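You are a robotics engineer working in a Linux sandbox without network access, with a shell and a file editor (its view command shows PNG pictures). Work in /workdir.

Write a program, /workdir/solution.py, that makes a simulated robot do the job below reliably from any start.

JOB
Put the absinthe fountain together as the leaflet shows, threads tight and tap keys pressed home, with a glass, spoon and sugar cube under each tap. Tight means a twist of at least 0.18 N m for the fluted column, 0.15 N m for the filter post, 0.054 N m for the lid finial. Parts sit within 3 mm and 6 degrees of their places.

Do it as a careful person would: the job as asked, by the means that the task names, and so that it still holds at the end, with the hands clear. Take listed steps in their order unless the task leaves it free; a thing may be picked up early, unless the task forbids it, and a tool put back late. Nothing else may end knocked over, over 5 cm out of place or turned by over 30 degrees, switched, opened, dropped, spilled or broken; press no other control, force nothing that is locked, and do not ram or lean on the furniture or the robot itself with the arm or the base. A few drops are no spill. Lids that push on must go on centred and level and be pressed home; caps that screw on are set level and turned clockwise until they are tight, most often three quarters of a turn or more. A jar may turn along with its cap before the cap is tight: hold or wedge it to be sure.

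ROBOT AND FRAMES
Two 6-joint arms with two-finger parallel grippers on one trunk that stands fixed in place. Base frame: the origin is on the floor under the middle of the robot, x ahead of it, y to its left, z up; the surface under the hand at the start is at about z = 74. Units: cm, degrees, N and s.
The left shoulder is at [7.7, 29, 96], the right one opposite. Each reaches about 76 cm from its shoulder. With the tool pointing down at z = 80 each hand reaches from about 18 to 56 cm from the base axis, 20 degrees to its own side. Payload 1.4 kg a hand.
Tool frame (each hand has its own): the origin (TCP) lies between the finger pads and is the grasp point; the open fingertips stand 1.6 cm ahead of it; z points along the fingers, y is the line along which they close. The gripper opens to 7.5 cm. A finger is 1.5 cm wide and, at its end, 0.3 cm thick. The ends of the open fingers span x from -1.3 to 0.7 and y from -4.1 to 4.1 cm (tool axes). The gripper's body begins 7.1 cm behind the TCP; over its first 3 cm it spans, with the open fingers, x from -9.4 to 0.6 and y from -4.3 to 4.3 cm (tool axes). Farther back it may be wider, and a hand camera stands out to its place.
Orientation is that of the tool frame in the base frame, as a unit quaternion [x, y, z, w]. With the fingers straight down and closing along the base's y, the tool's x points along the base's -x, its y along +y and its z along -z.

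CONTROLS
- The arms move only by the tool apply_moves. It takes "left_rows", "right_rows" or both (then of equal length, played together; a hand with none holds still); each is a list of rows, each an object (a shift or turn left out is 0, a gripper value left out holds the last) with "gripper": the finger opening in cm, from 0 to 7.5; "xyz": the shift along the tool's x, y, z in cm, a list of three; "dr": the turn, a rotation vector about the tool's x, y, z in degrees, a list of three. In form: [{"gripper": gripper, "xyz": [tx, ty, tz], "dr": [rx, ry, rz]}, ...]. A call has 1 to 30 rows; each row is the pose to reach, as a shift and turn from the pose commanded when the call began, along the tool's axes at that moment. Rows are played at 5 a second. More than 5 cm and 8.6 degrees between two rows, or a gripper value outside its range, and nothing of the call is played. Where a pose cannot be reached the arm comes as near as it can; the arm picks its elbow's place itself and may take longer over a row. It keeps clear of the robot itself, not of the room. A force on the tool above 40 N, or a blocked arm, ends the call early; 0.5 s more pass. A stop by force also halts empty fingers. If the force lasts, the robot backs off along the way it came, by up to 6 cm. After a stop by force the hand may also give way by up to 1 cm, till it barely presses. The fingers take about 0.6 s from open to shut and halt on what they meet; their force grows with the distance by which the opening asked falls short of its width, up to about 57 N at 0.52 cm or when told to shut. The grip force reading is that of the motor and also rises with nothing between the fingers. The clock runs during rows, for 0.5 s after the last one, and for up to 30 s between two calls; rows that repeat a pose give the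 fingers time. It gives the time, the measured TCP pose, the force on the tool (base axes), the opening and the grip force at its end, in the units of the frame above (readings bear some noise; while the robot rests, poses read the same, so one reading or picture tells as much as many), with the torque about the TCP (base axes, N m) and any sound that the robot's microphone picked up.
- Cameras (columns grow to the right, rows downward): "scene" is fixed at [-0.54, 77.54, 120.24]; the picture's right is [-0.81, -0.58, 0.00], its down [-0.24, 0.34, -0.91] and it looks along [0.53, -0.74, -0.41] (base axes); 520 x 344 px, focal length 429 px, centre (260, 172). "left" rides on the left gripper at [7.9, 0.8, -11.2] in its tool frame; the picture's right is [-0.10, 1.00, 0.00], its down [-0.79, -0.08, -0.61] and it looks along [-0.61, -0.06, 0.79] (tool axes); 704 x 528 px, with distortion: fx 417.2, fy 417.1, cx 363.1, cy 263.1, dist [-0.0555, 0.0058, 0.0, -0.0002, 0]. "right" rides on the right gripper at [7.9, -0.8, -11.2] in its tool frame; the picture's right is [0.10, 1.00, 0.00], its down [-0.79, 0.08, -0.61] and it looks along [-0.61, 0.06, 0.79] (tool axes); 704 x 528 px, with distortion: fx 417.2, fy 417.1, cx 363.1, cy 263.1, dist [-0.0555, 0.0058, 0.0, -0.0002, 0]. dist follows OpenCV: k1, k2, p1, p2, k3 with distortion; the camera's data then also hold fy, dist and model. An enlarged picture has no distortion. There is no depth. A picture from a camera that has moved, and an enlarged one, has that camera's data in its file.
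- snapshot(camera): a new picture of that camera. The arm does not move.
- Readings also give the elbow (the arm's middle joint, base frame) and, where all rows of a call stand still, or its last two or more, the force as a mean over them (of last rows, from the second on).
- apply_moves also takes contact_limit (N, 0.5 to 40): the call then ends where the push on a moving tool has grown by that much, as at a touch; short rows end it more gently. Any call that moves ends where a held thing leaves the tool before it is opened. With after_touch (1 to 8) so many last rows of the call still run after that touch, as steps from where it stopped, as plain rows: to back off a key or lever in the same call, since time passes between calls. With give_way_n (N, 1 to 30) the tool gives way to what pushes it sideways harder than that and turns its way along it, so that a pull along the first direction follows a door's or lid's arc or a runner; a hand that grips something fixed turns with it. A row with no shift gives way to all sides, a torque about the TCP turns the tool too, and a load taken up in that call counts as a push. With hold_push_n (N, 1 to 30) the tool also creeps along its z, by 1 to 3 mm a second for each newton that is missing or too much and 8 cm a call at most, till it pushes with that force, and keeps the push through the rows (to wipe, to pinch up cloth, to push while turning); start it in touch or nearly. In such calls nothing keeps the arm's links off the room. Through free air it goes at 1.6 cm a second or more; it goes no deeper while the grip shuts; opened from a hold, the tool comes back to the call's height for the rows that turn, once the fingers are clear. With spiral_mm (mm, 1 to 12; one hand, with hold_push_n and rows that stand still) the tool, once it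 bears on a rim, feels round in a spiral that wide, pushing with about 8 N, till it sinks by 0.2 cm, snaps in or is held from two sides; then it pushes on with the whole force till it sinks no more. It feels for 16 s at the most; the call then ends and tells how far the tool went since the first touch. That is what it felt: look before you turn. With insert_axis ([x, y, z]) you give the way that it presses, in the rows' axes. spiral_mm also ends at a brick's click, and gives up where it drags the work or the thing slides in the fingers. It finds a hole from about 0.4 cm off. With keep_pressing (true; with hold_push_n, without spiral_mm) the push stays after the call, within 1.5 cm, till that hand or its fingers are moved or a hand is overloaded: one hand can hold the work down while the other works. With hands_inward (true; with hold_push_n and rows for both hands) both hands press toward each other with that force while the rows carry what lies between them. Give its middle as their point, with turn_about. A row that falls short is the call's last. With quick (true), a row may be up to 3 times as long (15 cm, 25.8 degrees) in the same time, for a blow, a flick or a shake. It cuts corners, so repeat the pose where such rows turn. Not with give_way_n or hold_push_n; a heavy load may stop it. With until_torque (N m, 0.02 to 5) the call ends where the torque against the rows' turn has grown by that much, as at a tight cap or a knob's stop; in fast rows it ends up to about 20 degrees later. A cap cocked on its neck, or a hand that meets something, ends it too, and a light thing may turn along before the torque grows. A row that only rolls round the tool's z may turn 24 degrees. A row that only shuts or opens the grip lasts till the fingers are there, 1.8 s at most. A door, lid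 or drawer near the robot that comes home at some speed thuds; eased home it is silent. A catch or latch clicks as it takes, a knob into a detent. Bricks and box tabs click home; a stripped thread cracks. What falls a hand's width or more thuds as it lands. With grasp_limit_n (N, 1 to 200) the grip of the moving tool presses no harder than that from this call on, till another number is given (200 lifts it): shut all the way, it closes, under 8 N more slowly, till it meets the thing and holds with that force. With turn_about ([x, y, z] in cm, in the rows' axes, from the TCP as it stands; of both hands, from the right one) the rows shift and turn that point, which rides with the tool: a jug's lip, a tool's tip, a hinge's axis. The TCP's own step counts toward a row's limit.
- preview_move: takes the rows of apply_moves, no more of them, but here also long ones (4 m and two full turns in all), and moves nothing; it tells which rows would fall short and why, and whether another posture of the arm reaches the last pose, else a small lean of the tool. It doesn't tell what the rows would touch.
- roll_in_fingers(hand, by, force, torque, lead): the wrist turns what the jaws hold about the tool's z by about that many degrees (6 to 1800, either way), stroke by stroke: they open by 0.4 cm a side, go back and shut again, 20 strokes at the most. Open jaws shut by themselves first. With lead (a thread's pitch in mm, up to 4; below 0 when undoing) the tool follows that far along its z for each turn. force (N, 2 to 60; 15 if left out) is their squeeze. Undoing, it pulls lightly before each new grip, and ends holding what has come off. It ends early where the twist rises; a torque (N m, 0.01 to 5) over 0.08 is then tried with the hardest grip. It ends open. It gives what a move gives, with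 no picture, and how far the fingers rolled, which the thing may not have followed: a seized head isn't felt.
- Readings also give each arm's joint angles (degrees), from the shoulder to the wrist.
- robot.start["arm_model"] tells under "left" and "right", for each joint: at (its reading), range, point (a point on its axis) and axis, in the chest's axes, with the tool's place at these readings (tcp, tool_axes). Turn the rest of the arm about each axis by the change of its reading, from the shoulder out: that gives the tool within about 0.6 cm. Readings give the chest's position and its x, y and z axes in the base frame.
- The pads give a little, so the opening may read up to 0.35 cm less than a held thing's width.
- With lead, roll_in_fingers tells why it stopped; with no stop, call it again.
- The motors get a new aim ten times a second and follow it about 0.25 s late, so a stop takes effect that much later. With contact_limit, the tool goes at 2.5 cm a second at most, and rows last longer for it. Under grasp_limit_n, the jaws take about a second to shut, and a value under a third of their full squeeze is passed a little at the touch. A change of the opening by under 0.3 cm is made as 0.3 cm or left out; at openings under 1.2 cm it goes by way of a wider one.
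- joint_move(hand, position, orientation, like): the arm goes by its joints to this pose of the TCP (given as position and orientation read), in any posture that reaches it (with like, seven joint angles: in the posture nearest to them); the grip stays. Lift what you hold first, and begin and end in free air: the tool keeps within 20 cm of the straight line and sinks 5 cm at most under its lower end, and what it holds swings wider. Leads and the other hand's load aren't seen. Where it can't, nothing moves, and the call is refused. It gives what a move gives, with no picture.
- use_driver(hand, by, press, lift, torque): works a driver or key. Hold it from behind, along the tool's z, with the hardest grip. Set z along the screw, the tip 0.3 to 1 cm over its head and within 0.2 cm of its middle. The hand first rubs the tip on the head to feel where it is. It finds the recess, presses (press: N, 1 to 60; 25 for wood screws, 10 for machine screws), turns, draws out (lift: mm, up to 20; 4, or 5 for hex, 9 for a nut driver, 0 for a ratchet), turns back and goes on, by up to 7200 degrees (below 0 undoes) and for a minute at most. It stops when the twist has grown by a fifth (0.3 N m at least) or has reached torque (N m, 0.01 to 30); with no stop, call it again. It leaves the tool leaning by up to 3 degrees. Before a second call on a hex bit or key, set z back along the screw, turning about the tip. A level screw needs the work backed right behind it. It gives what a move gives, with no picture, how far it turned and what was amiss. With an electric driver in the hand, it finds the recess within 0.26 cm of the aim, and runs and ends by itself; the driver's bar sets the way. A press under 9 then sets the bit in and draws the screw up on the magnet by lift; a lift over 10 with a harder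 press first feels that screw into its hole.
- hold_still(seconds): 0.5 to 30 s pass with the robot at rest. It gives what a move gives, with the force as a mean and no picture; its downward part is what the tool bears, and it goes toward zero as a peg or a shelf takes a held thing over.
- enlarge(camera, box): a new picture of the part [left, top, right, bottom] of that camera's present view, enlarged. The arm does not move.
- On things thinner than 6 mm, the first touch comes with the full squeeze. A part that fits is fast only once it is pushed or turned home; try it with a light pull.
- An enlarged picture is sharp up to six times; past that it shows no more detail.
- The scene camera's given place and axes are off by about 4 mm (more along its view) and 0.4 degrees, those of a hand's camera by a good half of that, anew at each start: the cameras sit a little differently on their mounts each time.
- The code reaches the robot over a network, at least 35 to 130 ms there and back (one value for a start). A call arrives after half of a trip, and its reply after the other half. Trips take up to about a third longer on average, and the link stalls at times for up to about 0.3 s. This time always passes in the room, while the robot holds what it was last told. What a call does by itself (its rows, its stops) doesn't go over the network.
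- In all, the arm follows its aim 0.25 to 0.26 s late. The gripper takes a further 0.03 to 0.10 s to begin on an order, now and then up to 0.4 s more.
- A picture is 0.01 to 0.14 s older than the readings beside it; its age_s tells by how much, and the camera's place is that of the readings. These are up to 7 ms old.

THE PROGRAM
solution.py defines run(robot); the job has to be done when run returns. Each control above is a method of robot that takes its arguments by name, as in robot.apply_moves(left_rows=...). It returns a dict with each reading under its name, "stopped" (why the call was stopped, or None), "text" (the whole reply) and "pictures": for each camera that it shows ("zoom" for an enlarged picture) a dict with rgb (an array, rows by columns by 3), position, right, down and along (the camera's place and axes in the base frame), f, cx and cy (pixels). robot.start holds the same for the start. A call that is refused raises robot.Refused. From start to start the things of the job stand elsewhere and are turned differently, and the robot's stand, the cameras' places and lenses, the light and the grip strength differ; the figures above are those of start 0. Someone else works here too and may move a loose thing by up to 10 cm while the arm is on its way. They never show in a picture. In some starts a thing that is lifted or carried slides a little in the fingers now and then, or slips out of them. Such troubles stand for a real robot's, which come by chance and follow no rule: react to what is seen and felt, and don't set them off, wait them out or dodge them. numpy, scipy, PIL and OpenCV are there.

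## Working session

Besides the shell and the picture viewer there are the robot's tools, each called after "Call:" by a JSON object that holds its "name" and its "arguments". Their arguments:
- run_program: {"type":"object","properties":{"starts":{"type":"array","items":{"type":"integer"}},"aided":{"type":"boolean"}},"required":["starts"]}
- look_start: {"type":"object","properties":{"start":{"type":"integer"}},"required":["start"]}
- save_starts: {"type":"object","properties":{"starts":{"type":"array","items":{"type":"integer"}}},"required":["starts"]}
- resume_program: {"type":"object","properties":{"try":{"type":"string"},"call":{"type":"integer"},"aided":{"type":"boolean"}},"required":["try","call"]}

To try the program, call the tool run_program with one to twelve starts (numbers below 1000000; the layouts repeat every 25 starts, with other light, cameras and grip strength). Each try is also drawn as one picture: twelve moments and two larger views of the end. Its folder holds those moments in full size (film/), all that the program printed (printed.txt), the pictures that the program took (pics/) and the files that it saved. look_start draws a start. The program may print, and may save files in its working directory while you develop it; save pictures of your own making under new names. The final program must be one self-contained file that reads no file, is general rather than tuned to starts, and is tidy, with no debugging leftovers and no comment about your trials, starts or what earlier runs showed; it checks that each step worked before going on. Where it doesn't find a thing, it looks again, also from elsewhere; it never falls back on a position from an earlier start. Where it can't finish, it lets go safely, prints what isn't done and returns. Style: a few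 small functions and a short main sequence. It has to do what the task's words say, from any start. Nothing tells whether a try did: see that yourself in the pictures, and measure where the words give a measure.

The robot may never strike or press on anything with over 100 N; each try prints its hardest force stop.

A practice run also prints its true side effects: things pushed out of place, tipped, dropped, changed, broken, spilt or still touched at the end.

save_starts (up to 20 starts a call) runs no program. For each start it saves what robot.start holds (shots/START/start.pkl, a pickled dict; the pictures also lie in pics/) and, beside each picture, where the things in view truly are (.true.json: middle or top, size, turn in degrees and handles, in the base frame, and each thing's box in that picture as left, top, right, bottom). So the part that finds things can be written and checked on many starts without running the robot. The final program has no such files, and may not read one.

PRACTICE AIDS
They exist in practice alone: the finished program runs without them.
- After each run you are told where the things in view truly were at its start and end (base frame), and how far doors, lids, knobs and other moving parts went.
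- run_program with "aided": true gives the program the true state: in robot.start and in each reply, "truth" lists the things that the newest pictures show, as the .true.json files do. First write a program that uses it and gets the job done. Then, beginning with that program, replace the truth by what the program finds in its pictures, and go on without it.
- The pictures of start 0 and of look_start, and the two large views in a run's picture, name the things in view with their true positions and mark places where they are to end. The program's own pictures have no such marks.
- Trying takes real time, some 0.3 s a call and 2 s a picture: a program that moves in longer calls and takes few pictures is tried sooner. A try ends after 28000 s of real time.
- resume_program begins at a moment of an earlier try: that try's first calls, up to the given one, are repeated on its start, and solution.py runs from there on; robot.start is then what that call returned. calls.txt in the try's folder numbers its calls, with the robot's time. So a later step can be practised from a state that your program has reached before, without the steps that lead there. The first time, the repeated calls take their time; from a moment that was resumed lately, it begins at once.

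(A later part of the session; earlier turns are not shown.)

```bash
cd /workdir; cat src/d_filter.py src/e_vision.py src/f_motion.py
```

```text
# ---------------------------------------------------------------- what the robot believes

class Filter:
    """The joint uncertainty of all estimates. Each member owns some numbers and corrects itself."""

    def __init__(self):
        self.members, self.cov = [], np.zeros((0, 0))

    def add(self, member, spread):
        n = len(self.cov)
        member.slots = np.arange(n, n + len(spread))
        self.members.append(member)
        self.cov = np.pad(self.cov, (0, len(spread)))
        self.reset(member.slots, spread)

    def reset(self, slots, spread):
        """Forgets what was known of some numbers; spread holds deviations or a covariance."""
        self.cov[slots, :] = self.cov[:, slots] = 0
        self.cov[np.ix_(slots, slots)] = np.diag(np.square(spread)) if np.ndim(spread) == 1 else spread

    def loosen(self, slots, spread):
        self.cov[slots, slots] += np.square(spread)

    def relative(self, body, base):
        """body's pose in base's axes, and how its twist depends on the filter's numbers."""
        T, H = body.pose, np.zeros((6, len(self.cov)))
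        for member, sign in ((body, 1), (base, -1)):
            while member is not None:
                H[:, member.slots] += sign * member.jacobian()
                member = member.parent
        return (T if base is None else inv(base.pose) @ T), adjoint(inv(T)) @ H

    def update(self, H, weight, pull):
        """Takes in a measurement of H's twist, given as an information matrix and vector."""
        PH = self.cov @ H.T
        gain = PH @ np.linalg.inv(np.eye(len(H)) + weight @ H @ PH)
        self.cov -= gain @ weight @ PH.T
        self.cov = (self.cov + self.cov.T) / 2
        step = gain @ pull
        for member in self.members:
            member.correct(step[member.slots])


class Body:
    """A part or a camera, at a pose relative to what carries it."""

    def __init__(self, belief, kind, local, spread, parent=None):
        self.belief, self.kind, self.shape = belief, kind, SHAPES.get(kind)
        self.local, self.parent = local, parent
        belief.add(self, spread)

    @property
    def pose(self):
        return self.local if self.parent is None else self.parent.pose @ self.local

    @property
    def position(self):
        return self.pose[:3, 3]

    def jacobian(self):
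        return adjoint(self.pose)

    def correct(self, step):
        self.local = self.local @ twist(step)

    def doubt(self, spread):
        """The covariance of its twist for turns round its middle and shifts, given in its parent's axes."""
        A = adjoint(pose(self.shape.middle) @ moved(inv(self.local), 0))
        if self.shape.round:
            A[2] = 0
        return A @ np.diag(np.square(spread)) @ A.T

    def put(self, parent, local, spread):
        """From now on it rides on parent, about there."""
        self.parent, self.local = parent, local
        self.belief.reset(self.slots, self.doubt(spread))

    def loosen(self, spread):
        self.belief.cov[np.ix_(self.slots, self.slots)] += self.doubt(spread)

    def hand_over(self, parent):
        """From now on it rides on parent, where it is believed to be."""
        self.local, H = self.belief.relative(self, parent)
        self.parent, F = parent, np.eye(len(self.belief.cov))
        F[self.slots] = H
        self.belief.cov = F @ self.belief.cov @ F.T


class Joints:
    """An arm's true posture, and so its tool's pose: the readings plus fixed offsets, sag and play."""

    OFFSETS = np.array([0.6, 0.5, 0.5, 3.5, 3.5, 3.5])
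    PLAY = np.array([0.06, 0.04, 0.04, 0.07, 0.1, 0.1])
    SAG = np.array([0, 0.045, 0.035, 0.28, 0.6, 0.5])
    BACKLASH = np.array([0.1, 0, 0, 0, 0, 0])

    def __init__(self, belief, side, shoulder):
        self.belief, self.side, self.parent = belief, side, shoulder
        self.offsets, self.play, self.lag, self.read = np.zeros(6), np.zeros(6), np.zeros(6), HOME_ANGLES
        belief.add(self, np.r_[self.OFFSETS, self.PLAY])

    def sense(self, read, torques=0):
        """Takes new readings. The play of a joint is forgotten as far as it has moved."""
        kept, slots = np.exp(-abs(read - self.read) / 4), self.slots[6:]
        self.belief.cov[slots, :] *= kept[:, None]
        self.belief.cov[:, slots] *= kept
        self.belief.loosen(slots, self.PLAY * np.sqrt(1 - kept ** 2))
        self.lag = np.clip(self.lag + self.read - read, -self.BACKLASH, self.BACKLASH)
        self.read, self.play, self.torques = read, self.play * kept, torques
        self.sag = self.sag_at(read)
        self.correct(np.zeros(12))

    def sag_at(self, q):
        return self.SAG * (gravity_torques(self.side, q) + self.torques)

    def correct(self, step):
        self.offsets, self.play = self.offsets + step[:6], self.play + step[6:]
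        self.angles = self.read + self.offsets + self.sag + self.play + self.lag
        self.frames = links(self.side, self.angles)

    def reading_for(self, q):
        """What the joints will read when they truly stand at q."""
        return q - self.offsets - self.sag_at(q) - self.play * np.exp(-abs(q - self.angles) / 4) - self.lag

    @property
    def pose(self):
        return self.parent.pose @ self.frames[-1] @ HOME_TOOL

    def jacobian(self):
        points, axes = joint_lines(self.side, self.frames)
        return adjoint(self.parent.pose) @ np.tile(np.r_[axes.T, np.radians(np.cross(points, axes)).T], 2)


# ---------------------------------------------------------------- fitting models to pictures

class Picture:
    """A picture with its lens; camera is the body that took it."""

    def __init__(self, data, camera):
        self.rgb, self.camera, self.f = data["rgb"], camera, data["f"]
        self.centre, self.warp = np.array([data["cx"], data["cy"]]) - 0.5, data.get("dist", (0, 0))[:2]
        self.size, self.slopes = np.array(self.rgb.shape[1::-1]), None

    def project(self, points):
        """Pixels of points given in the camera's axes."""
        xy = points[..., :2] / np.maximum(points[..., 2:], 0.01)
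        r2 = np.minimum((xy * xy).sum(-1, keepdims=True), 2)
        return xy * (1 + self.warp[0] * r2 + self.warp[1] * r2 * r2) * self.f + self.centre

    def rays(self, pixels):
        seen = xy = (np.asarray(pixels, float) - self.centre) / self.f
        for _ in range(5):
            r2 = (xy * xy).sum(-1, keepdims=True)
            xy = seen / (1 + self.warp[0] * r2 + self.warp[1] * r2 * r2)
        return np.concatenate([xy, np.ones_like(xy[..., :1])], -1)

    def inside(self, pixels, margin=3):
        return ((pixels > margin) & (pixels < self.size - 1 - margin)).all(-1)

    def find_slopes(self, image=None, blur=0.9):
        image = np.log(self.rgb + np.float32(25)) if image is None else image
        image = cv2.GaussianBlur(image, (0, 0), blur)
        self.slopes = [cv2.Sobel(image, cv2.CV_32F, *d) for d in ((1, 0), (0, 1))]
        self.grain = 0.02 + 2 * np.median(np.hypot(*[s[::4, ::4] for s in self.slopes]))

    def edge_strength(self, pixels, normals, offsets):
        """For each pixel and offset along its normal: how clear an edge runs across, from 0 to 1."""
        if self.slopes is None:
            self.find_slopes()
        across, lengthwise = 0, 0
        nx, ny = normals.astype(np.float32).T[:, :, None, None]
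        for shift in (-1.5, 0, 1.5):
            at = ((pixels + shift * normals[:, ::-1] * (1, -1))[:, None] + normals[:, None] * offsets[:, None])
            gx, gy = (np.atleast_3d(cv2.remap(s, at.astype(np.float32), None, cv2.INTER_LINEAR)) for s in self.slopes)
            across, lengthwise = across + gx * nx + gy * ny, lengthwise + gy * nx - gx * ny
        across, lengthwise = (np.sqrt((x * x).mean(-1)) / 3 for x in (across, lengthwise))
        return np.maximum(across - lengthwise, 0) / (across + self.grain), across


def visible_edges(picture, shape, T, blockers):
    """The shape's edges at T (camera axes): pixels, normals, and how a twist moves them across."""
    points, runs = shape.edges(inv(T)[:3, 3])
    seen = apply(T, points)
    keep = picture.inside(picture.project(seen)) & (seen[:, 2] > 3)
    for other, there in blockers:
        back = inv(there)
        keep[keep] = ~other.hides(apply(back, seen[keep]), back[:3, 3])
    points, runs, seen = points[keep], runs[keep], seen[keep]
    pixels = picture.project(seen)
    slopes = np.stack([picture.project(seen + 0.01 * axis) - pixels for axis in T[:3, :3].T], -1) / 0.01
    normals = unit(np.einsum("nij,nj->ni", slopes, runs))[:, ::-1] * (1, -1)
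    shifts = np.einsum("ni,nij->nj", normals, slopes)
    return pixels, normals, np.c_[np.radians(np.cross(points, shifts)), shifts]


def best_twist(table, offsets, J, start, cov):
    """Searches the likely twists for the one that lays most model edges on picture edges."""
    values, vectors = np.linalg.eigh(cov)
    root = vectors * np.sqrt(np.maximum(values, 1e-12))
    rows, pitch = np.arange(len(J)), offsets[1] - offsets[0]
    best = np.linalg.solve(root, start)[None]
    reach = np.sqrt(((J @ root) ** 2).sum(1).mean())
    for width, count in ((1.2, 700), (0.45, 300), (0.2, 200), (0.08, 150)):
        soft = cv2.GaussianBlur(table, (0, 1), max(0.6, 0.15 * width * reach / pitch))
        tries = np.r_[best, best[RNG.integers(len(best), size=count)] + width * RNG.normal(size=(count, 6))]
        columns = np.clip(((tries @ root.T - start) @ J.T - offsets[0]) / pitch + 0.5, 0, len(offsets) - 1)
        gain = (soft[rows, columns.astype(int)].mean(1) - soft.mean()) * np.exp(-0.02 * (tries ** 2).sum(1))
        best = tries[np.argsort(-gain)[:4]]
    return root @ best[0]


class Fit:
    """Fits a shape that is expected at T (camera axes), with covariance cov of its twist."""

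    def __init__(self, picture, shape, T, cov, blockers=(), rounds=3):
        self.pose, self.twist, self.score, self.count = T, np.zeros(6), 0.0, 0
        depth = max(apply(T, shape.middle)[2], 5)
        tight = max(0.6, 0.018 * picture.f / depth)
        prior = np.linalg.inv(cov + 1e-8 * np.eye(6))
        for step in range(rounds):
            pixels, normals, J = visible_edges(picture, shape, self.pose, blockers)
            self.count = len(J)
            if self.count < 12:
                self.count = 0
                return
            doubt = np.sqrt(((J @ cov) * J).sum(1).mean())
            reach = 5 * tight + min(110, 3.5 * doubt * (1, 0.15, 0)[min(step, 2)])
            offsets = np.linspace(-reach, reach, 2 * int(min(reach / 0.7, 45)) + 1)
            table, raw = picture.edge_strength(pixels, normals, offsets)
            start = self.twist
            if step < 2 and doubt > tight * (1, 6)[step]:
                self.twist = best_twist(table, offsets, J, start, cov if step == 0 else cov * 0.03 + np.outer(start, start))
            self.settle(table, raw, offsets, J, start, prior, tight)
            self.pose = T @ twist(self.twist)
        floor = np.diag(np.square([0.25, 0.25, 0.25, 0, 0, 0]))
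        sight = unit(inv(self.pose)[:3, 3] - shape.middle)
        floor[3:, 3:] = (0.012 + 0.15 * depth / picture.f) ** 2 * np.eye(3) + (0.008 * depth) ** 2 * np.outer(sight, sight)
        floor = adjoint(pose(shape.middle)) @ floor @ adjoint(pose(shape.middle)).T
        damping = np.linalg.inv(np.eye(6) + self.weight @ floor)
        self.weight, self.pull = damping @ self.weight, damping @ self.pull

    def settle(self, table, raw, offsets, J, start, prior, tight):
        """Draws the model's edges to the nearest clear ridges of the table."""
        left, mid, right = raw[:, :-2], raw[:, 1:-1], raw[:, 2:]
        pitch = offsets[1] - offsets[0]
        ridges = offsets[1:-1] + pitch * np.clip((left - right) / (2 * (left + right - 2 * mid) - 1e-9), -0.5, 0.5)
        clear = table[:, 1:-1] ** 2 * ((mid > left) & (mid >= right))
        for width in max(tight, pitch * 0.6) * np.array([2.5, 1.8, 1.3, 1, 1, 1]):
            share = clear * np.exp(-0.5 * ((ridges - (J @ (self.twist - start))[:, None]) / width) ** 2)
            total = share.sum(1)
            goal = (share * ridges).sum(1) / (total + 1e-9) + J @ start
            trust = total / (total + 0.12)
            weighted = J.T * trust * min(1, 40 / len(J)) / tight ** 2
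            self.weight, self.pull = weighted @ J, weighted @ goal
            self.twist = np.linalg.solve(self.weight + prior, self.pull)
        self.score = float(trust.mean())


# ---------------------------------------------------------------- moving the arms

STIFFNESS = np.radians([80, 78, 80, 11, 10, 10])  # N m per degree
DEAD_BAND = np.array([0.12, 0.4, 0.22, 0.17, 0.18, 0.19])
SLAB = box((-20, 16), (-46, 46), (78, 88), 50)
WIDE = 7.5


def camera_pose(data):
    T = pose(data["position"])
    T[:3, :3] = Rotation.from_matrix(np.c_[data["right"], data["down"], data["along"]]).as_matrix()
    return T


class Arm:
    """One arm. Its methods take true poses and joint angles, and make up for the arm's errors."""

    def __init__(self, world, name, side):
        self.world, self.name, self.side = world, name, side
        start, belief = world.robot.start, world.belief
        self.origin = pose((6, 30 * side, 96))
        self.shoulder = Body(belief, "shoulder", self.origin, [0.5, 0.8, 0.5, 1.2, 0.8, 0.6])
        self.tool = Joints(belief, side, self.shoulder)
        self.held, self.bias, self.squeeze = None, np.zeros(6), 200
        self.sense(start)
        self.command = self.tool.read
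        mount = inv(self.origin @ forward(side, self.command)) @ camera_pose(start["pictures"][name])
        self.camera = Body(belief, name, mount, [0.25, 0.25, 0.25, 0.12, 0.12, 0.12], self.tool)

    @property
    def other(self):
        return next(arm for arm in self.world.arms if arm is not self)

    def sense(self, reply):
        q = np.delete(reply[self.name + "_joint angles"], 2)
        miss = reply[self.name + "_position"] - (self.origin @ forward(self.side, q))[:3, 3]
        q = q + np.degrees(np.linalg.pinv(levers(self.side, q).T) @ miss)
        self.opening = reply[self.name + "_grip_width"]
        self.tool.sense(q, -self.torques(q, 0))

    def torques(self, q, push):
        """The joint torques that bear the held thing and push down with that force."""
        if self.held is None:
            return levers(self.side, q) @ UP * -push / 100
        centre = apply(self.held.local, self.held.shape.middle)
        return levers(self.side, q, centre) @ UP * (WEIGHTS.get(self.held.kind, 0) - push) / 100

    def solve(self, T):
        """The joint angles for a tool pose, or None if it is out of reach."""
        q = inverse(self.side, inv(self.shoulder.pose) @ T)
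        return q if q is not None and self.slack(q) > 0 else None

    def slack(self, q):
        """How many degrees are left to the nearest joint limit or singular posture."""
        q = q - self.tool.offsets
        return min((q - LIMITS[:, 0]).min() - 2, (LIMITS[:, 1] - q).min() - 2, q[2] - 24, 72 - abs(q[4] - 90))

    def pose_at(self, q):
        return self.shoulder.pose @ forward(self.side, q)

    def bodywork(self, q=None):
        """The arm's shapes, and where they are now or in another posture."""
        frames = self.shoulder.pose @ (self.tool.frames if q is None else links(self.side, q))
        T = frames[-1] @ HOME_TOOL
        return ([(FINGERS[s], T @ pose((0, s * self.opening / 2, 0))) for s in (1, -1)] + [(PALM, T), (STALK, T)]
                + [(shape, frames[k]) for k, shape in LINKS.items()])

    def play(self, commands, opening=None, **options):
        """Sends joint commands as rows, with more rows between those that lie far apart."""
        rows, last = [], self.command
        for q in commands:
            step = untwist(inv(forward(self.side, last)) @ forward(self.side, q))
            rows += list(np.linspace(last, q, int(max(norm(step[:3]) / 7.5, norm(step[3:]) / 4.4)) + 2)[1:])
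            last = q
        grip = {} if opening is None else {"gripper": float(np.clip(opening, 0, WIDE))}
        for chunk in np.array_split(rows, (len(rows) + 29) // 30):
            steps = [untwist(inv(forward(self.side, self.command)) @ forward(self.side, q)) for q in chunk]
            reply = self.world.robot.apply_moves(
                **{self.name + "_rows": [{"xyz": list(s[3:]), "dr": list(s[:3]), **grip} for s in steps]}, **options)
            for arm in self.world.arms:
                arm.sense(reply)
            self.command = self.tool.read if reply["stopped"] else chunk[-1]
            if reply["stopped"]:
                raise Failed(reply["stopped"])
        return reply

    def follow(self, path, push=0, opening=None, grip_first=False, **options):
        """Goes through true joint angles. The commands lead by the joints' friction and by the load."""
        commands, last, lead = [self.command] * grip_first, self.tool.angles, np.zeros(6)
        for q, force in zip(path, np.broadcast_to(push, len(path))):
            lead, last = np.clip(lead + (q - last) * 2.5, -DEAD_BAND, DEAD_BAND), q
            commands.append(self.tool.reading_for(q) + lead + self.bias + self.torques(q, force) / STIFFNESS)
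        return self.play(commands, opening, **options)

    def line(self, start, goal, step=1.0):
        """Joint angles along the straight way between two poses, or None."""
        turn, shift = turn_of(inv(start) @ goal), goal[:3, 3] - start[:3, 3]
        n = int(max(norm(shift), norm(turn) / 4) / step) + 1
        path = [self.solve(moved(start @ pose(turn=turn * t), start[:3, 3] + shift * t)) for t in np.arange(1, n + 1) / n]
        return None if any(q is None for q in path) else path

    def slide(self, goal, step=1.0, push=0, **options):
        """Goes straight to a pose nearby."""
        path = self.line(self.tool.pose, goal, step)
        if path is None:
            raise Failed("a place is out of reach")
        return self.follow(path + path[-1:], push, **options)

    def glide(self, goal, step=1.0):
        """Goes straight to a pose in free air."""
        self.slide(goal, step)
        self.trim(self.solve(goal))

    def trim(self, wanted):
        """Learns from what a move in free air has left over."""
        error = wanted - self.tool.angles
        self.bias = np.clip(self.bias + error - 0.7 * np.clip(error, -0.3, 0.3), -5, 5)

    def settle(self, goal, point=(0, 0, 0), near=0.07, tries=5):
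        """Corrects the pose in free air till a point of the tool is where it should be."""
        for _ in range(tries):
            miss = apply(goal, point) - apply(self.tool.pose, point)
            if norm(miss * (1, 1, 0.5)) < near and norm(turn_of(inv(goal) @ self.tool.pose)) < 0.7:
                return
            self.glide(goal)

    def grip(self, opening, squeeze=None, rows=2):
        self.squeeze = squeeze or self.squeeze
        self.play([self.command] * rows, opening, grasp_limit_n=self.squeeze)

    def travel(self, goal, opening=None, speed=4.0):
        """Goes to a pose by a way that keeps clear of everything."""
        path = Space(self, opening).route(goal, speed)
        if path is None:
            raise Failed("found no free way")
        self.follow(path + path[-1:], opening=opening)
        self.trim(path[-1])


class Space:
    """What one arm has to keep clear of: the things, and the other arm in some postures (None: as it stands)."""

    def __init__(self, arm, opening=None, touching=(), postures=(None,)):
        self.arm = arm
        things = [t for t in arm.world.things if t is not arm.held]
        other = [apply(T, shape.cloud) for q in postures for shape, T in arm.other.bodywork(q)]
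        self.trees = [cKDTree(np.concatenate([apply(t.pose, t.shape.cloud) for t in things if t not in spared]
                                             + other + [np.zeros((1, 3))]), balanced_tree=False, compact_nodes=False)
                      for spared in (touching, ())]
        self.openings = [arm.opening] + ([] if opening is None or abs(opening - arm.opening) < 0.3 else [opening])
        self.load = np.zeros((0, 4))
        if arm.held:
            self.load = np.pad(apply(arm.held.local, thinned(arm.held.shape.cloud, 0.6)), ((0, 0), (0, 1)))

    def room(self, q, openings=None):
        """The least distance to anything, up to 5 cm. The fingers and their load may meet what they are to touch."""
        frames = self.arm.shoulder.pose @ links(self.arm.side, q)
        T, widths = frames[-1] @ HOME_TOOL, openings or self.openings
        fingers = np.concatenate([(FINGER_BALLS + (0, w / 2, 0, 0)) * (1, s, 1, 1) for w in widths for s in (1, -1)])
        room = min(5.0, 0.3 + 5 * (apply(T, fingers[:, :3])[:, 2].min() - TABLE))
        groups = [(T, fingers), (T, self.load)], [(T, PALM_BALLS)] + [(frames[k], b) for k, b in LINK_BALLS.items()]
        for tree, group, table in zip(self.trees, groups, (TABLE - 1.2, TABLE)):
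            points = np.concatenate([apply(T, b[:, :3]) for T, b in group])
            gaps = np.minimum(tree.query(points, eps=0.15, distance_upper_bound=max(room, 0) + 1.5)[0], SLAB.gap(points) - 0.3)
            room = min(room, (np.minimum(gaps, points[:, 2] - table) - np.concatenate([b[:, 3] for _, b in group])).min())
        return room

    def walk(self, way, length, need, speed):
        """Steps along a way (a function from 0..1 to joint angles), slowly where it is narrow; None if blocked."""
        path, t, step = [], 0.0, 0.5
        while t < 1:
            t = min(1.0, t + step / max(length, 0.01))
            q = way(t)
            room = -1 if q is None else self.room(q)
            if room < need:
                return None
            path.append(q)
            step = np.clip(0.8 * room, 0.6, min(speed, step + 0.25 * speed, 0.7 + 0.5 * length * (1 - t)))
        return path

    def exits(self, T, q, speed):
        """Straight ways out from a pose, each as (cost, path, room at its end)."""
        room = self.room(q)
        out = [(0, [q], room)]
        back, level = -T[:3, 2], unit(-T[:3, 2] * (1, 1, 0) + 0.2 * T[:3, 0] * (1, 1, 0))
        for shift in [UP * h for h in (3, 7, 12, 19)] + [d * v for d in (5, 10) for v in (back, level)] if room < 5 else []:
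            path = self.walk(lambda t: self.arm.solve(moved(T, T[:3, 3] + t * shift)), norm(shift),
                             np.clip(room - 0.25, 0.3, 1), speed)
            if path:
                out.append((norm(shift), [q] + path, self.room(path[-1])))
        return out

    def sweep(self, stops, need, speed):
        """The way through some postures with all joints turning evenly, or None."""
        path = []
        for a, b in zip(stops, stops[1:]):
            if min(self.room(a + (b - a) * t) for t in (0.5, 0.25, 0.75)) < need:
                return None
        for a, b in zip(stops, stops[1:]):
            poses = [forward(self.arm.side, q) for q in np.linspace(a, b, 5)]
            steps = [untwist(inv(x) @ y) for x, y in zip(poses, poses[1:])]
            length = 4 * max(max(norm(s[3:]), norm(s[:3]) / 1.9) for s in steps)
            part = self.walk(lambda t: a + (b - a) * t, length, need, speed)
            if part is None:
                return None
            path += part
        return path

    def route(self, goal, speed):
        arm, end = self.arm, self.arm.solve(goal)
        if end is None:
            return None
        pairs = itertools.product(self.exits(arm.tool.pose, arm.tool.angles, speed), self.exits(goal, end, speed))
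        pairs = sorted(pairs, key=lambda x: x[0][0] + x[1][0])
        roomy = sorted(pairs, key=lambda x: -min(x[0][2], 3) - min(x[1][2], 3))[:3]
        for need in (2.0, 1.2, 0.7):
            tries = [(a, b, []) for a, b in pairs]
            for a, b in roomy * 12:
                middle = arm.pose_at((a[1][-1] + b[1][-1]) / 2)
                via = arm.solve(pose(RNG.normal((-5, 0, 7), 6)) @ middle)
                tries += [] if via is None else [(a, b, [via])]
            for (_, out, first), (_, home, last), via in tries:
                between = min(first, last) >= need and self.sweep([out[-1], *via, home[-1]], need, speed)
                if between:
                    return out[1:] + between + home[-2::-1]
        return None
```

```bash
cd /workdir; cat src/g_world.py src/h_find.py
```

```text
# ---------------------------------------------------------------- the robot's picture of the world

WEIGHTS = {"foot": 1.3, "column": 1.7}
# Tool poses (x, y, z, yaw, pitch, roll) from which the left hand's camera covers its half of the table.
SURVEY = [(44, 4, 100, 0, 70, 25), (28, -4, 100, -60, 80, -25), (20, 4, 100, 30, 90, 0), (36, 14, 106, -10, 58, -15),
          (44, 28, 100, 0, 60, 25), (48, 28, 104, -30, 70, -25), (44, 28, 100, 60, 80, -25), (36, 28, 100, 60, 88, -25),
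          (20, 36, 100, -30, 80, 0), (32, 44, 100, -75, 88, -25)]
PARKED = (24, 42, 103, 20, 78, 0)
UNSEEN = Shape(bulk=[box((17, 90), (-60, 60), (0, 20), 50)], step=2.5)


def mirrored(side, x, y, z, yaw, pitch, roll):
    return aimed((x, side * y, z), side * yaw, pitch, side * roll)


class World:
    """The arms, the cameras and the things on the table."""

    def __init__(self, robot):
        self.robot, self.belief, self.things = robot, Filter(), []
        self.arms = [Arm(self, "left", 1), Arm(self, "right", -1)]
        self.scene = Body(self.belief, "scene", camera_pose(robot.start["pictures"]["scene"]), [0.4] * 5 + [0.6])
        for camera in [self.scene] + [arm.camera for arm in self.arms]:
            camera.lens = Picture(robot.start["pictures"][camera.kind], camera)

    def take(self, camera, box=None):
        """A new picture, enlarged if a box is given."""
        reply = self.robot.enlarge(camera=camera.kind, box=box) if box else self.robot.snapshot(camera=camera.kind)
        picture = Picture(next(iter(reply["pictures"].values())), camera)
        picture.postures = [(arm.tool.read, arm.opening) for arm in self.arms]
        return picture

    def park(self, arm):
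        arm.travel(mirrored(arm.side, *PARKED))

    def survey(self):
        """Pictures of the whole table from both hands."""
        unseen = Body(self.belief, "unseen", rise(TABLE), np.zeros(6))
        unseen.shape, pictures = UNSEEN, []
        self.things.append(unseen)
        for arm in self.arms:
            arm.follow(np.linspace(arm.tool.angles, arm.tool.angles - (0, 11, 0, 0, 0, 0), 4), opening=0)
        for arm in sorted(self.arms, key=lambda a: a.side * a.tool.pose[1, 3]):
            self.park(arm.other)
            for view in SURVEY:
                arm.travel(mirrored(arm.side, *view))
                pictures.append(self.take(arm.camera))
        self.things.remove(unseen)
        return pictures

    def blockers(self, camera, thing=None):
        """What may hide something from a camera, in its axes."""
        back = inv(camera.pose)
        solids = [(t.shape, t.pose) for t in self.things if t is not thing]
        for arm in self.arms:
            solids += arm.bodywork()[:3 if arm.camera is camera else None]
        return [(shape, back @ T) for shape, T in solids]

    def measure(self, picture, thing, least=0.33, shape=None):
        """Fits a thing in a picture and, if that is convincing, corrects the estimates. Gives the fit."""
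        T, H = self.belief.relative(thing, picture.camera)
        cov = H @ self.belief.cov @ H.T
        fit = Fit(picture, shape or thing.shape, T, cov, self.blockers(picture.camera, thing))
        fit.used = fit.score > least
        if fit.used:
            self.belief.update(H, fit.weight, fit.pull)
        return fit

    def shown(self, camera, points, thing=None):
        """Where some points are in a camera's view; those outside it or hidden by an arm are left out."""
        seen = apply(inv(camera.pose), points)
        keep = camera.lens.inside(camera.lens.project(seen)) & (seen[:, 2] > 3)
        for shape, T in self.blockers(camera)[len(self.things):]:
            keep[keep] = ~shape.hides(apply(inv(T), seen[keep]), inv(T)[:3, 3])
        return camera.lens.project(seen[keep]), seen[keep, 2]

    def look(self, cameras, things, focus, margin=0.8):
        """Measures things in enlarged pictures of the room round some points. Gives each thing's best score."""
        scores = dict.fromkeys(things, 0.0)
        for camera in cameras:
            pixels, depths = self.shown(camera, focus)
            if len(pixels) > 0.2 * len(focus):
                size = camera.lens.size
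                share = np.clip(((np.ptp(pixels, axis=0) + 2 * margin * camera.lens.f / depths.mean()) / size).max(), 0.14, 1)
                corner = np.clip((pixels.min(0) + pixels.max(0) - share * size) / 2, 0, size * (1 - share))
                picture = self.take(camera, [int(v) for v in np.r_[corner, corner + share * size]])
                for thing in things:
                    scores[thing] = max(scores[thing], self.measure(picture, thing).score)
        return scores

    def recall(self, postures):
        """Lets the arms' models stand as they stood for an earlier picture."""
        for arm, (read, opening) in zip(self.arms, postures):
            arm.tool.sense(read)
            arm.opening = opening

    def place(self, picture):
        """Notes where a picture was taken from, and which of it the arms leave free."""
        self.recall(picture.postures)
        picture.pose, picture.free = picture.camera.pose, np.ones(picture.size[::-1], np.uint8)
        for arm in self.arms:
            for shape, T in arm.bodywork()[:3 if arm.camera is picture.camera else None]:
                for solid in shape.solids:
                    corners = apply(inv(picture.pose) @ T, solid.hull.points)
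                    if corners[:, 2].min() > 0.5:
                        outline = cv2.convexHull(picture.project(corners).astype(np.int32))
                        cv2.fillConvexPoly(picture.free, outline, 0)
        picture.free = cv2.erode(picture.free, np.ones((13, 13)), borderValue=0)


# ---------------------------------------------------------------- finding the things

CELL = 0.2
AREA = np.array([[12.0, -62.0], [90.0, 56.0]])


def table_grid(area, cell, z):
    """The middles of the cells that cover an area of the table, at a height over it."""
    x, y = np.meshgrid(*(np.arange(a, b, cell) for a, b in area.T), indexing="ij")
    return np.stack([x, y, np.full_like(x, TABLE + z)], -1)


def sample(picture, image, points):
    """An image's values where points of the room show in the picture, and whether they show there."""
    seen = apply(inv(picture.pose), points)
    at = picture.project(seen).astype(np.float32)
    shown = (seen[..., 2] > 3) & (cv2.remap(picture.free, at, None, cv2.INTER_NEAREST) > 0)
    return cv2.remap(image, at, None, cv2.INTER_LINEAR), shown


def largest(mask):
    count, labels, stats, _ = cv2.connectedComponentsWithStats(mask.astype(np.uint8))
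    return labels == (1 + np.argmax(stats[1:, cv2.CC_STAT_AREA]) if count > 1 else -1)


def marble(picture):
    """The largest green patch."""
    r, g, b = cv2.blur(picture.rgb, (3, 3)).astype(np.float32).transpose(2, 0, 1) + 4
    green = ((g > 1.1 * r) & (g > 1.04 * b) & (g * g > 1.22 * r * b)).astype(np.uint8)
    patch = largest(cv2.morphologyEx(green, cv2.MORPH_OPEN, np.ones((5, 5))))
    out = np.zeros(green.shape, np.float32)
    if patch.sum() > 1500:
        cv2.fillConvexPoly(out, cv2.convexHull(np.argwhere(patch)[:, ::-1]), 1)
    return out


def find_plinth(world, pictures):
    """Finds the plinth by its colour, and lets its outline give a first idea of the arms' errors."""
    cells, masks = table_grid(AREA, 1, 1.6), [marble(p) for p in pictures]
    green, shown = np.swapaxes([sample(p, m, cells) for p, m in zip(pictures, masks)], 0, 1)
    share = (green * shown).sum(0) / (shown.sum(0) + 2)
    patch = cells[largest(share > 0.45 * share.max())][:, :2]
    if len(patch) < 100:
        raise Failed("found no plinth")
    yaw = heading(np.linalg.eigh(np.cov(patch.T))[1][:, 1])
    plinth = Body(world.belief, "plinth", pose((*patch.mean(0), TABLE), (0, 0, yaw)), [0, 0, 6, 3, 3, 0])
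    outline = Shape(box((-15, 15), (-5.5, 5.5), (0, 1.6), 0.5, sharp=False), step=2)
    for picture, mask in sorted(zip(pictures, masks), key=lambda x: -x[1].sum() * x[0].pose[2, 3] ** 2):
        if mask.any():
            world.recall(picture.postures)
            picture.find_slopes(mask, 2)
            world.measure(picture, plinth, shape=outline, least=0.25)
            picture.slopes = None
    return plinth


def edge_field(image):
    """How clear an edge is at each place, as a vector at twice its normal's angle."""
    gx, gy = (cv2.Sobel(image, cv2.CV_32F, *d) for d in ((0, 1), (1, 0)))
    xx, yy, xy = (np.einsum("ijk,ijk->ij", a, b) for a, b in ((gx, gx), (gy, gy), (gx, gy)))
    return np.dstack([xx - yy, 2 * xy]) / (xx + yy + 0.25)[..., None]


def ramp(value, low, high):
    return np.clip((value - low) / (high - low), 0, 1)


def rest_pose(kind, tilt=0, height=0):
    """A thing tilted by that much, with its middle over the origin and its lowest point at that height."""
    T = pose(turn=(tilt, 0, 0))
    middle = apply(T, SHAPES[kind].middle) * bool(tilt)
    return pose((-middle[0], -middle[1], height - apply(T, SHAPES[kind].cloud)[:, 2].min())) @ T


class TopView:
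    """What several pictures agree on, as seen from above at some height over the table."""

    LEVELS = np.array([0.2, 0.8, 1.4, 2.0, 3.0, 4.2, 9.0, 10.5, 12.4])

    def __init__(self, pictures, area):
        self.pictures, self.area, self.layers = pictures, area, {}
        self.cells = table_grid(area, CELL, 0)[..., :2]
        self.images = [cv2.GaussianBlur(np.log(p.rgb + np.float32(25)), (0, 0), 0.8) - p.camera.grey for p in pictures]
        r, g, b = self.gather(0.9, lambda image: image).transpose(2, 0, 1)
        self.colours = {"warm": ramp(g - b, 0.06, 0.22) * ramp(r - g, 0.5, 0.3) * ramp(r - g, -0.05, 0.04),
                        "green": ramp(g - r, 0.1, 0.4), "red": ramp(r - g, 0.3, 0.6),
                        "white": ramp(np.minimum(r, b) - 0.5 * abs(r - b), 0.05, 0.3),
                        "grey": ramp(abs(g) / 5 + abs(r - g) + abs(g - b), 0.16, 0.1)}

    def gather(self, z, feature):
        """The weighted mean over the pictures of some feature of their views of a level plane."""
        cells = table_grid(self.area, CELL, z)
        total = np.zeros_like(feature(np.zeros(cells.shape, np.float32)))
        weights = np.full(cells.shape[:2], 0.2, np.float32)
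        for picture, image in zip(self.pictures, self.images):
            eye = picture.pose[:3, 3]
            part = tuple(slice(*np.clip((eye[k] + np.array([-52, 52]) - self.area[0, k]) / CELL, 0, None).astype(int))
                         for k in (0, 1))
            if min(cells[part].shape[:2]) > 2:
                values, shown = sample(picture, image, cells[part])
                far = np.linalg.norm(cells[part] - eye, axis=-1)
                weight = np.float32(shown * np.minimum(1, 42 / far) ** 2 * ramp((eye[2] - TABLE - z) / far, 0.35, 0.65))
                total[part] += feature(values) * weight[..., None]
                weights[part] += weight
        return total / weights[..., None]

    def edges(self, z):
        level = self.LEVELS[np.argmin(abs(self.LEVELS - z))]
        if level not in self.layers:
            self.layers[level] = cv2.split(cv2.GaussianBlur(self.gather(level, edge_field), (0, 0), 0.6))
        return self.layers[level]

    def match(self, shape, rest, colour, yaws):
        """For each cell: how well the shape fits there, and at which yaw."""
        points, runs = shape.edges(apply(inv(rest), 500 * UP))
        points, runs = apply(rest, points), runs @ rest[:3, :3].T
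        level = (abs(runs[:, 2]) < 0.5) & (abs(points[:, 2:] - self.LEVELS).min(1) < 0.45)
        some = RNG.permutation(np.flatnonzero(level))[:90]
        inner, outer = footprint(apply(rest, shape.cloud))
        best, turn = np.full(self.cells.shape[:2], -9, np.float32), np.zeros(self.cells.shape[:2])
        for yaw in yaws:
            score = np.zeros_like(best)
            for point, run in zip(apply(spin(yaw), points[some]), runs[some]):
                angle = np.radians(2 * (heading(run) + yaw + 90))
                for field, share in zip(self.edges(point[2]), (np.cos(angle), np.sin(angle))):
                    add_shifted(score, field, point, share / len(some))
            for group, sign in ((inner, 0.5), (outer, -0.5)) if colour else ():
                for point in apply(spin(yaw), group):
                    add_shifted(score, self.colours[colour], point, sign / len(group))
            turn[score > best] = yaw
            best = np.maximum(best, score)
        return best, turn


def add_shifted(total, field, offset, share):
    """Adds to each cell a share of the field's value at that offset from it."""
    steps = [int(round(d / CELL)) for d in offset[:2]]
    here, there = (tuple(slice(max(0, s * d), max(0, n + min(0, s * d))) for d, n in zip(steps, total.shape)) for s in (-1, 1))
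    total[here] += np.float32(share) * field[there]


def footprint(cloud):
    """Some points of the table under a cloud's low part, and some just beside it."""
    cloud = cloud[cloud[:, 2] < 5, :2]
    spots = RNG.uniform(cloud.min(0) - 1.2, cloud.max(0) + 1.2, (1500, 2))
    gaps, spots = cKDTree(cloud).query(spots)[0], np.pad(spots, ((0, 0), (0, 1)))
    return spots[gaps < 0.2][:30], spots[(gaps > 0.55) & (gaps < 1.2)][:30]


# How each kind of thing looks from above: its colour, its yaws, and the tilts and heights at which it rests.
LOOKS = {
    "leaflet": ("white", range(-24, 25, 3), [(0, 0)]), "rack": ("warm", range(0, 360, 6), [(0, 0)]),
    "rest": (None, [], []), "stand": (None, [], []), "spoon": (None, range(0, 360, 5), [(0, 1.5), (0, 0)]),
    "crosspiece": (None, range(0, 180, 3), [(0, 0)]), "gasket": ("red", [0], [(0, 1.4), (0, 0)]),
    "knop": ("green", [0], [(0, 0)]), "sugar": ("white", range(0, 90, 15), [(0, 0)]),
    "bowl": (None, [0], [(0, 0)]), "glass": (None, [0], [(0, 0)]), "saucer": (None, [0], [(0, 0)]),
    "lid": (None, [0], [(0, 0)]), "foot": (None, [0], [(0, 0)]), "post": ("warm", range(0, 360, 10), [(91, 0)]),
    "finial": ("warm", range(0, 360, 20), [(100, 0)]), "key": ("warm", range(0, 360, 15), [(103, 0)]),
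    "column": (None, range(0, 360, 6), [(0, 1.8), (0, 0), (90, 0), (90, 1.4)]),
}
# The things, in the order in which they are sought. Those in one group look alike.
GROUPS = [["leaflet"], ["rack"], ["spoon"] * 2, ["rest"], ["gasket"], ["stand"], ["knop"], ["crosspiece"], ["post"], ["bowl"],
          ["saucer"] * 2, ["sugar"] * 2, ["glass"] * 2, ["finial", "key", "key"], ["foot"], ["lid"], ["column"]]
# Things that are also sought by another that they lie on or under.
HINTS = {"rest": ("spoon", [(0, 2.7, -1.5), (0, -2.7, -1.5)]), "stand": ("gasket", [(0, 0, -1.4)]),
         "column": ("rack", [(7.3, 0, 1.8), (-7.3, 0, 1.8)])}
LOOSE = np.array([0.5, 0.5, 8, 0.5, 0.5, 0.05])


def spread_of(T):
    """How uncertain a resting thing's pose is, when it has just been found."""
    return LOOSE + (lean(T) > 30) * np.array([8, 8, 3, 0, 0, 0.3])


def best_views(pictures, shape, T, count):
    """The pictures that show most of a shape from nearest by."""
    points = apply(T, shape.cloud[::len(shape.cloud) // 40 + 1])
    worth = {p: sample(p, p.free, points[None])[1].mean() ** 2 / norm(p.pose[:3, 3] - points.mean(0)) for p in pictures}
    return [p for p in sorted(pictures, key=worth.get, reverse=True)[:count] if worth[p] > 0.4 * max(worth.values())]


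def likeness(world, pictures, shape, T):
    """How well a shape at about T fits the pictures."""
    A = adjoint(pose(shape.middle) @ moved(inv(T), 0))
    cov, scores = A @ np.diag(np.square(spread_of(T) * 0.7)) @ A.T, []
    for p in best_views(pictures, shape, T, 3):
        blockers = [(t.shape, inv(p.pose) @ t.pose) for t in world.things]
        scores.append(Fit(p, shape, inv(p.pose) @ T, cov, blockers, rounds=2).score)
    return sum(scores) / (len(scores) + 0.2)


def candidates(view, kind, allowed, count):
    """The likeliest poses of a kind of thing, each with its score."""
    (colour, yaws, rests), out = LOOKS[kind], []
    for tilt, height in rests:
        rest = rest_pose(kind, tilt, height)
        scores, turns = view.match(SHAPES[kind], rest, colour, [0] if kind == "column" and not tilt else yaws)
        scores[~allowed] = -9
        least = 0.55 * scores.max()
        for _ in range(count):
            cell = np.unravel_index(np.argmax(scores), scores.shape)
            if scores[cell] < least:
                break
            for yaw in range(0, 360, 30) if kind in ("key", "finial") else [0]:
                out.append((scores[cell], pose((*view.cells[cell], TABLE), (0, 0, turns[cell] + yaw)) @ rest))
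            scores[np.linalg.norm(view.cells - view.cells[cell], axis=-1) < 2.5] = -9
    return out


def free_cells(view, things):
    """The cells that none of the things stands on."""
    taken = np.zeros(view.cells.shape[:2], np.uint8)
    for thing in things:
        points = apply(thing.pose, thing.shape.cloud)
        outline = cv2.convexHull(((points[:, 1::-1] - view.area[0, ::-1]) / CELL).astype(np.int32))
        cv2.fillConvexPoly(taken, outline, 1)
    return cv2.dilate(taken, np.ones((3, 3))) == 0


def seek(world, view, kinds, allowed):
    """The best places for some things, as (kind, pose, likeness)."""
    allowed = allowed & free_cells(view, [t for t in world.things if t.kind != {"spoon": "rest", "gasket": "stand"}.get(kinds[0])])
    options = [(score, kind, T) for kind in set(kinds) for score, T in candidates(view, kind, allowed, len(kinds) + 1)]
    clue, offsets = HINTS.get(kinds[0], (None, []))
    options += [(0.2, kinds[0], t.pose @ pose(p)) for t in world.things if t.kind == clue for p in offsets]
    rated = [(likeness(world, view.pictures, SHAPES[kind], T), score, kind, T) for score, kind, T in options]
    found, wanted = [], list(kinds)
    for fit, score, kind, T in sorted(rated, key=lambda x: -x[0] - 0.5 * x[1]):
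        middle = apply(T, SHAPES[kind].middle)
        if kind in wanted and all(norm(middle - apply(other, SHAPES[k].middle)) > 2 for k, other, _ in found):
            wanted.remove(kind)
            found.append((kind, T, fit))
    return found


def refine(world, pictures, things, count=5):
    """Measures things in the pictures that show them best."""
    views = {thing: best_views(pictures, thing.shape, thing.pose, count) for thing in things}
    for picture in pictures:
        world.recall(picture.postures)
        for thing in things:
            if picture in views[thing]:
                world.measure(picture, thing, 0.4)


def take_stock(world, pictures):
    """Finds all the things in the survey's pictures, and by them the errors of the arms and cameras."""
    for picture in pictures:
        world.place(picture)
    plinth = find_plinth(world, pictures)
    world.things.append(plinth)
    refine(world, pictures, [plinth], len(pictures))
    cells = table_grid(plinth.position[:2] + [[-20], [20]], 1, 0)
    for picture in pictures:
        world.place(picture)
    for arm in world.arms:
        samples = [sample(p, p.rgb, cells) for p in pictures if p.camera is arm.camera]
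        arm.camera.grey = np.log(np.median(np.concatenate([rgb[shown] for rgb, shown in samples]), 0) + 25).astype(np.float32)
    view = TopView(pictures, AREA)
    table = cv2.dilate(cv2.erode(view.colours["grey"], np.ones((9, 9))), np.ones((71, 71))) > 0.5
    for kinds in GROUPS:
        allowed = table & (view.cells[..., 0] > plinth.position[0]) if kinds == ["leaflet"] else table
        for kind, T, fit in seek(world, view, kinds, allowed):
            thing = Body(world.belief, kind, T, np.zeros(6))
            thing.put(None, T, spread_of(T))
            thing.fit = fit
            world.things.append(thing)
    refine(world, pictures, world.things[1:])
```

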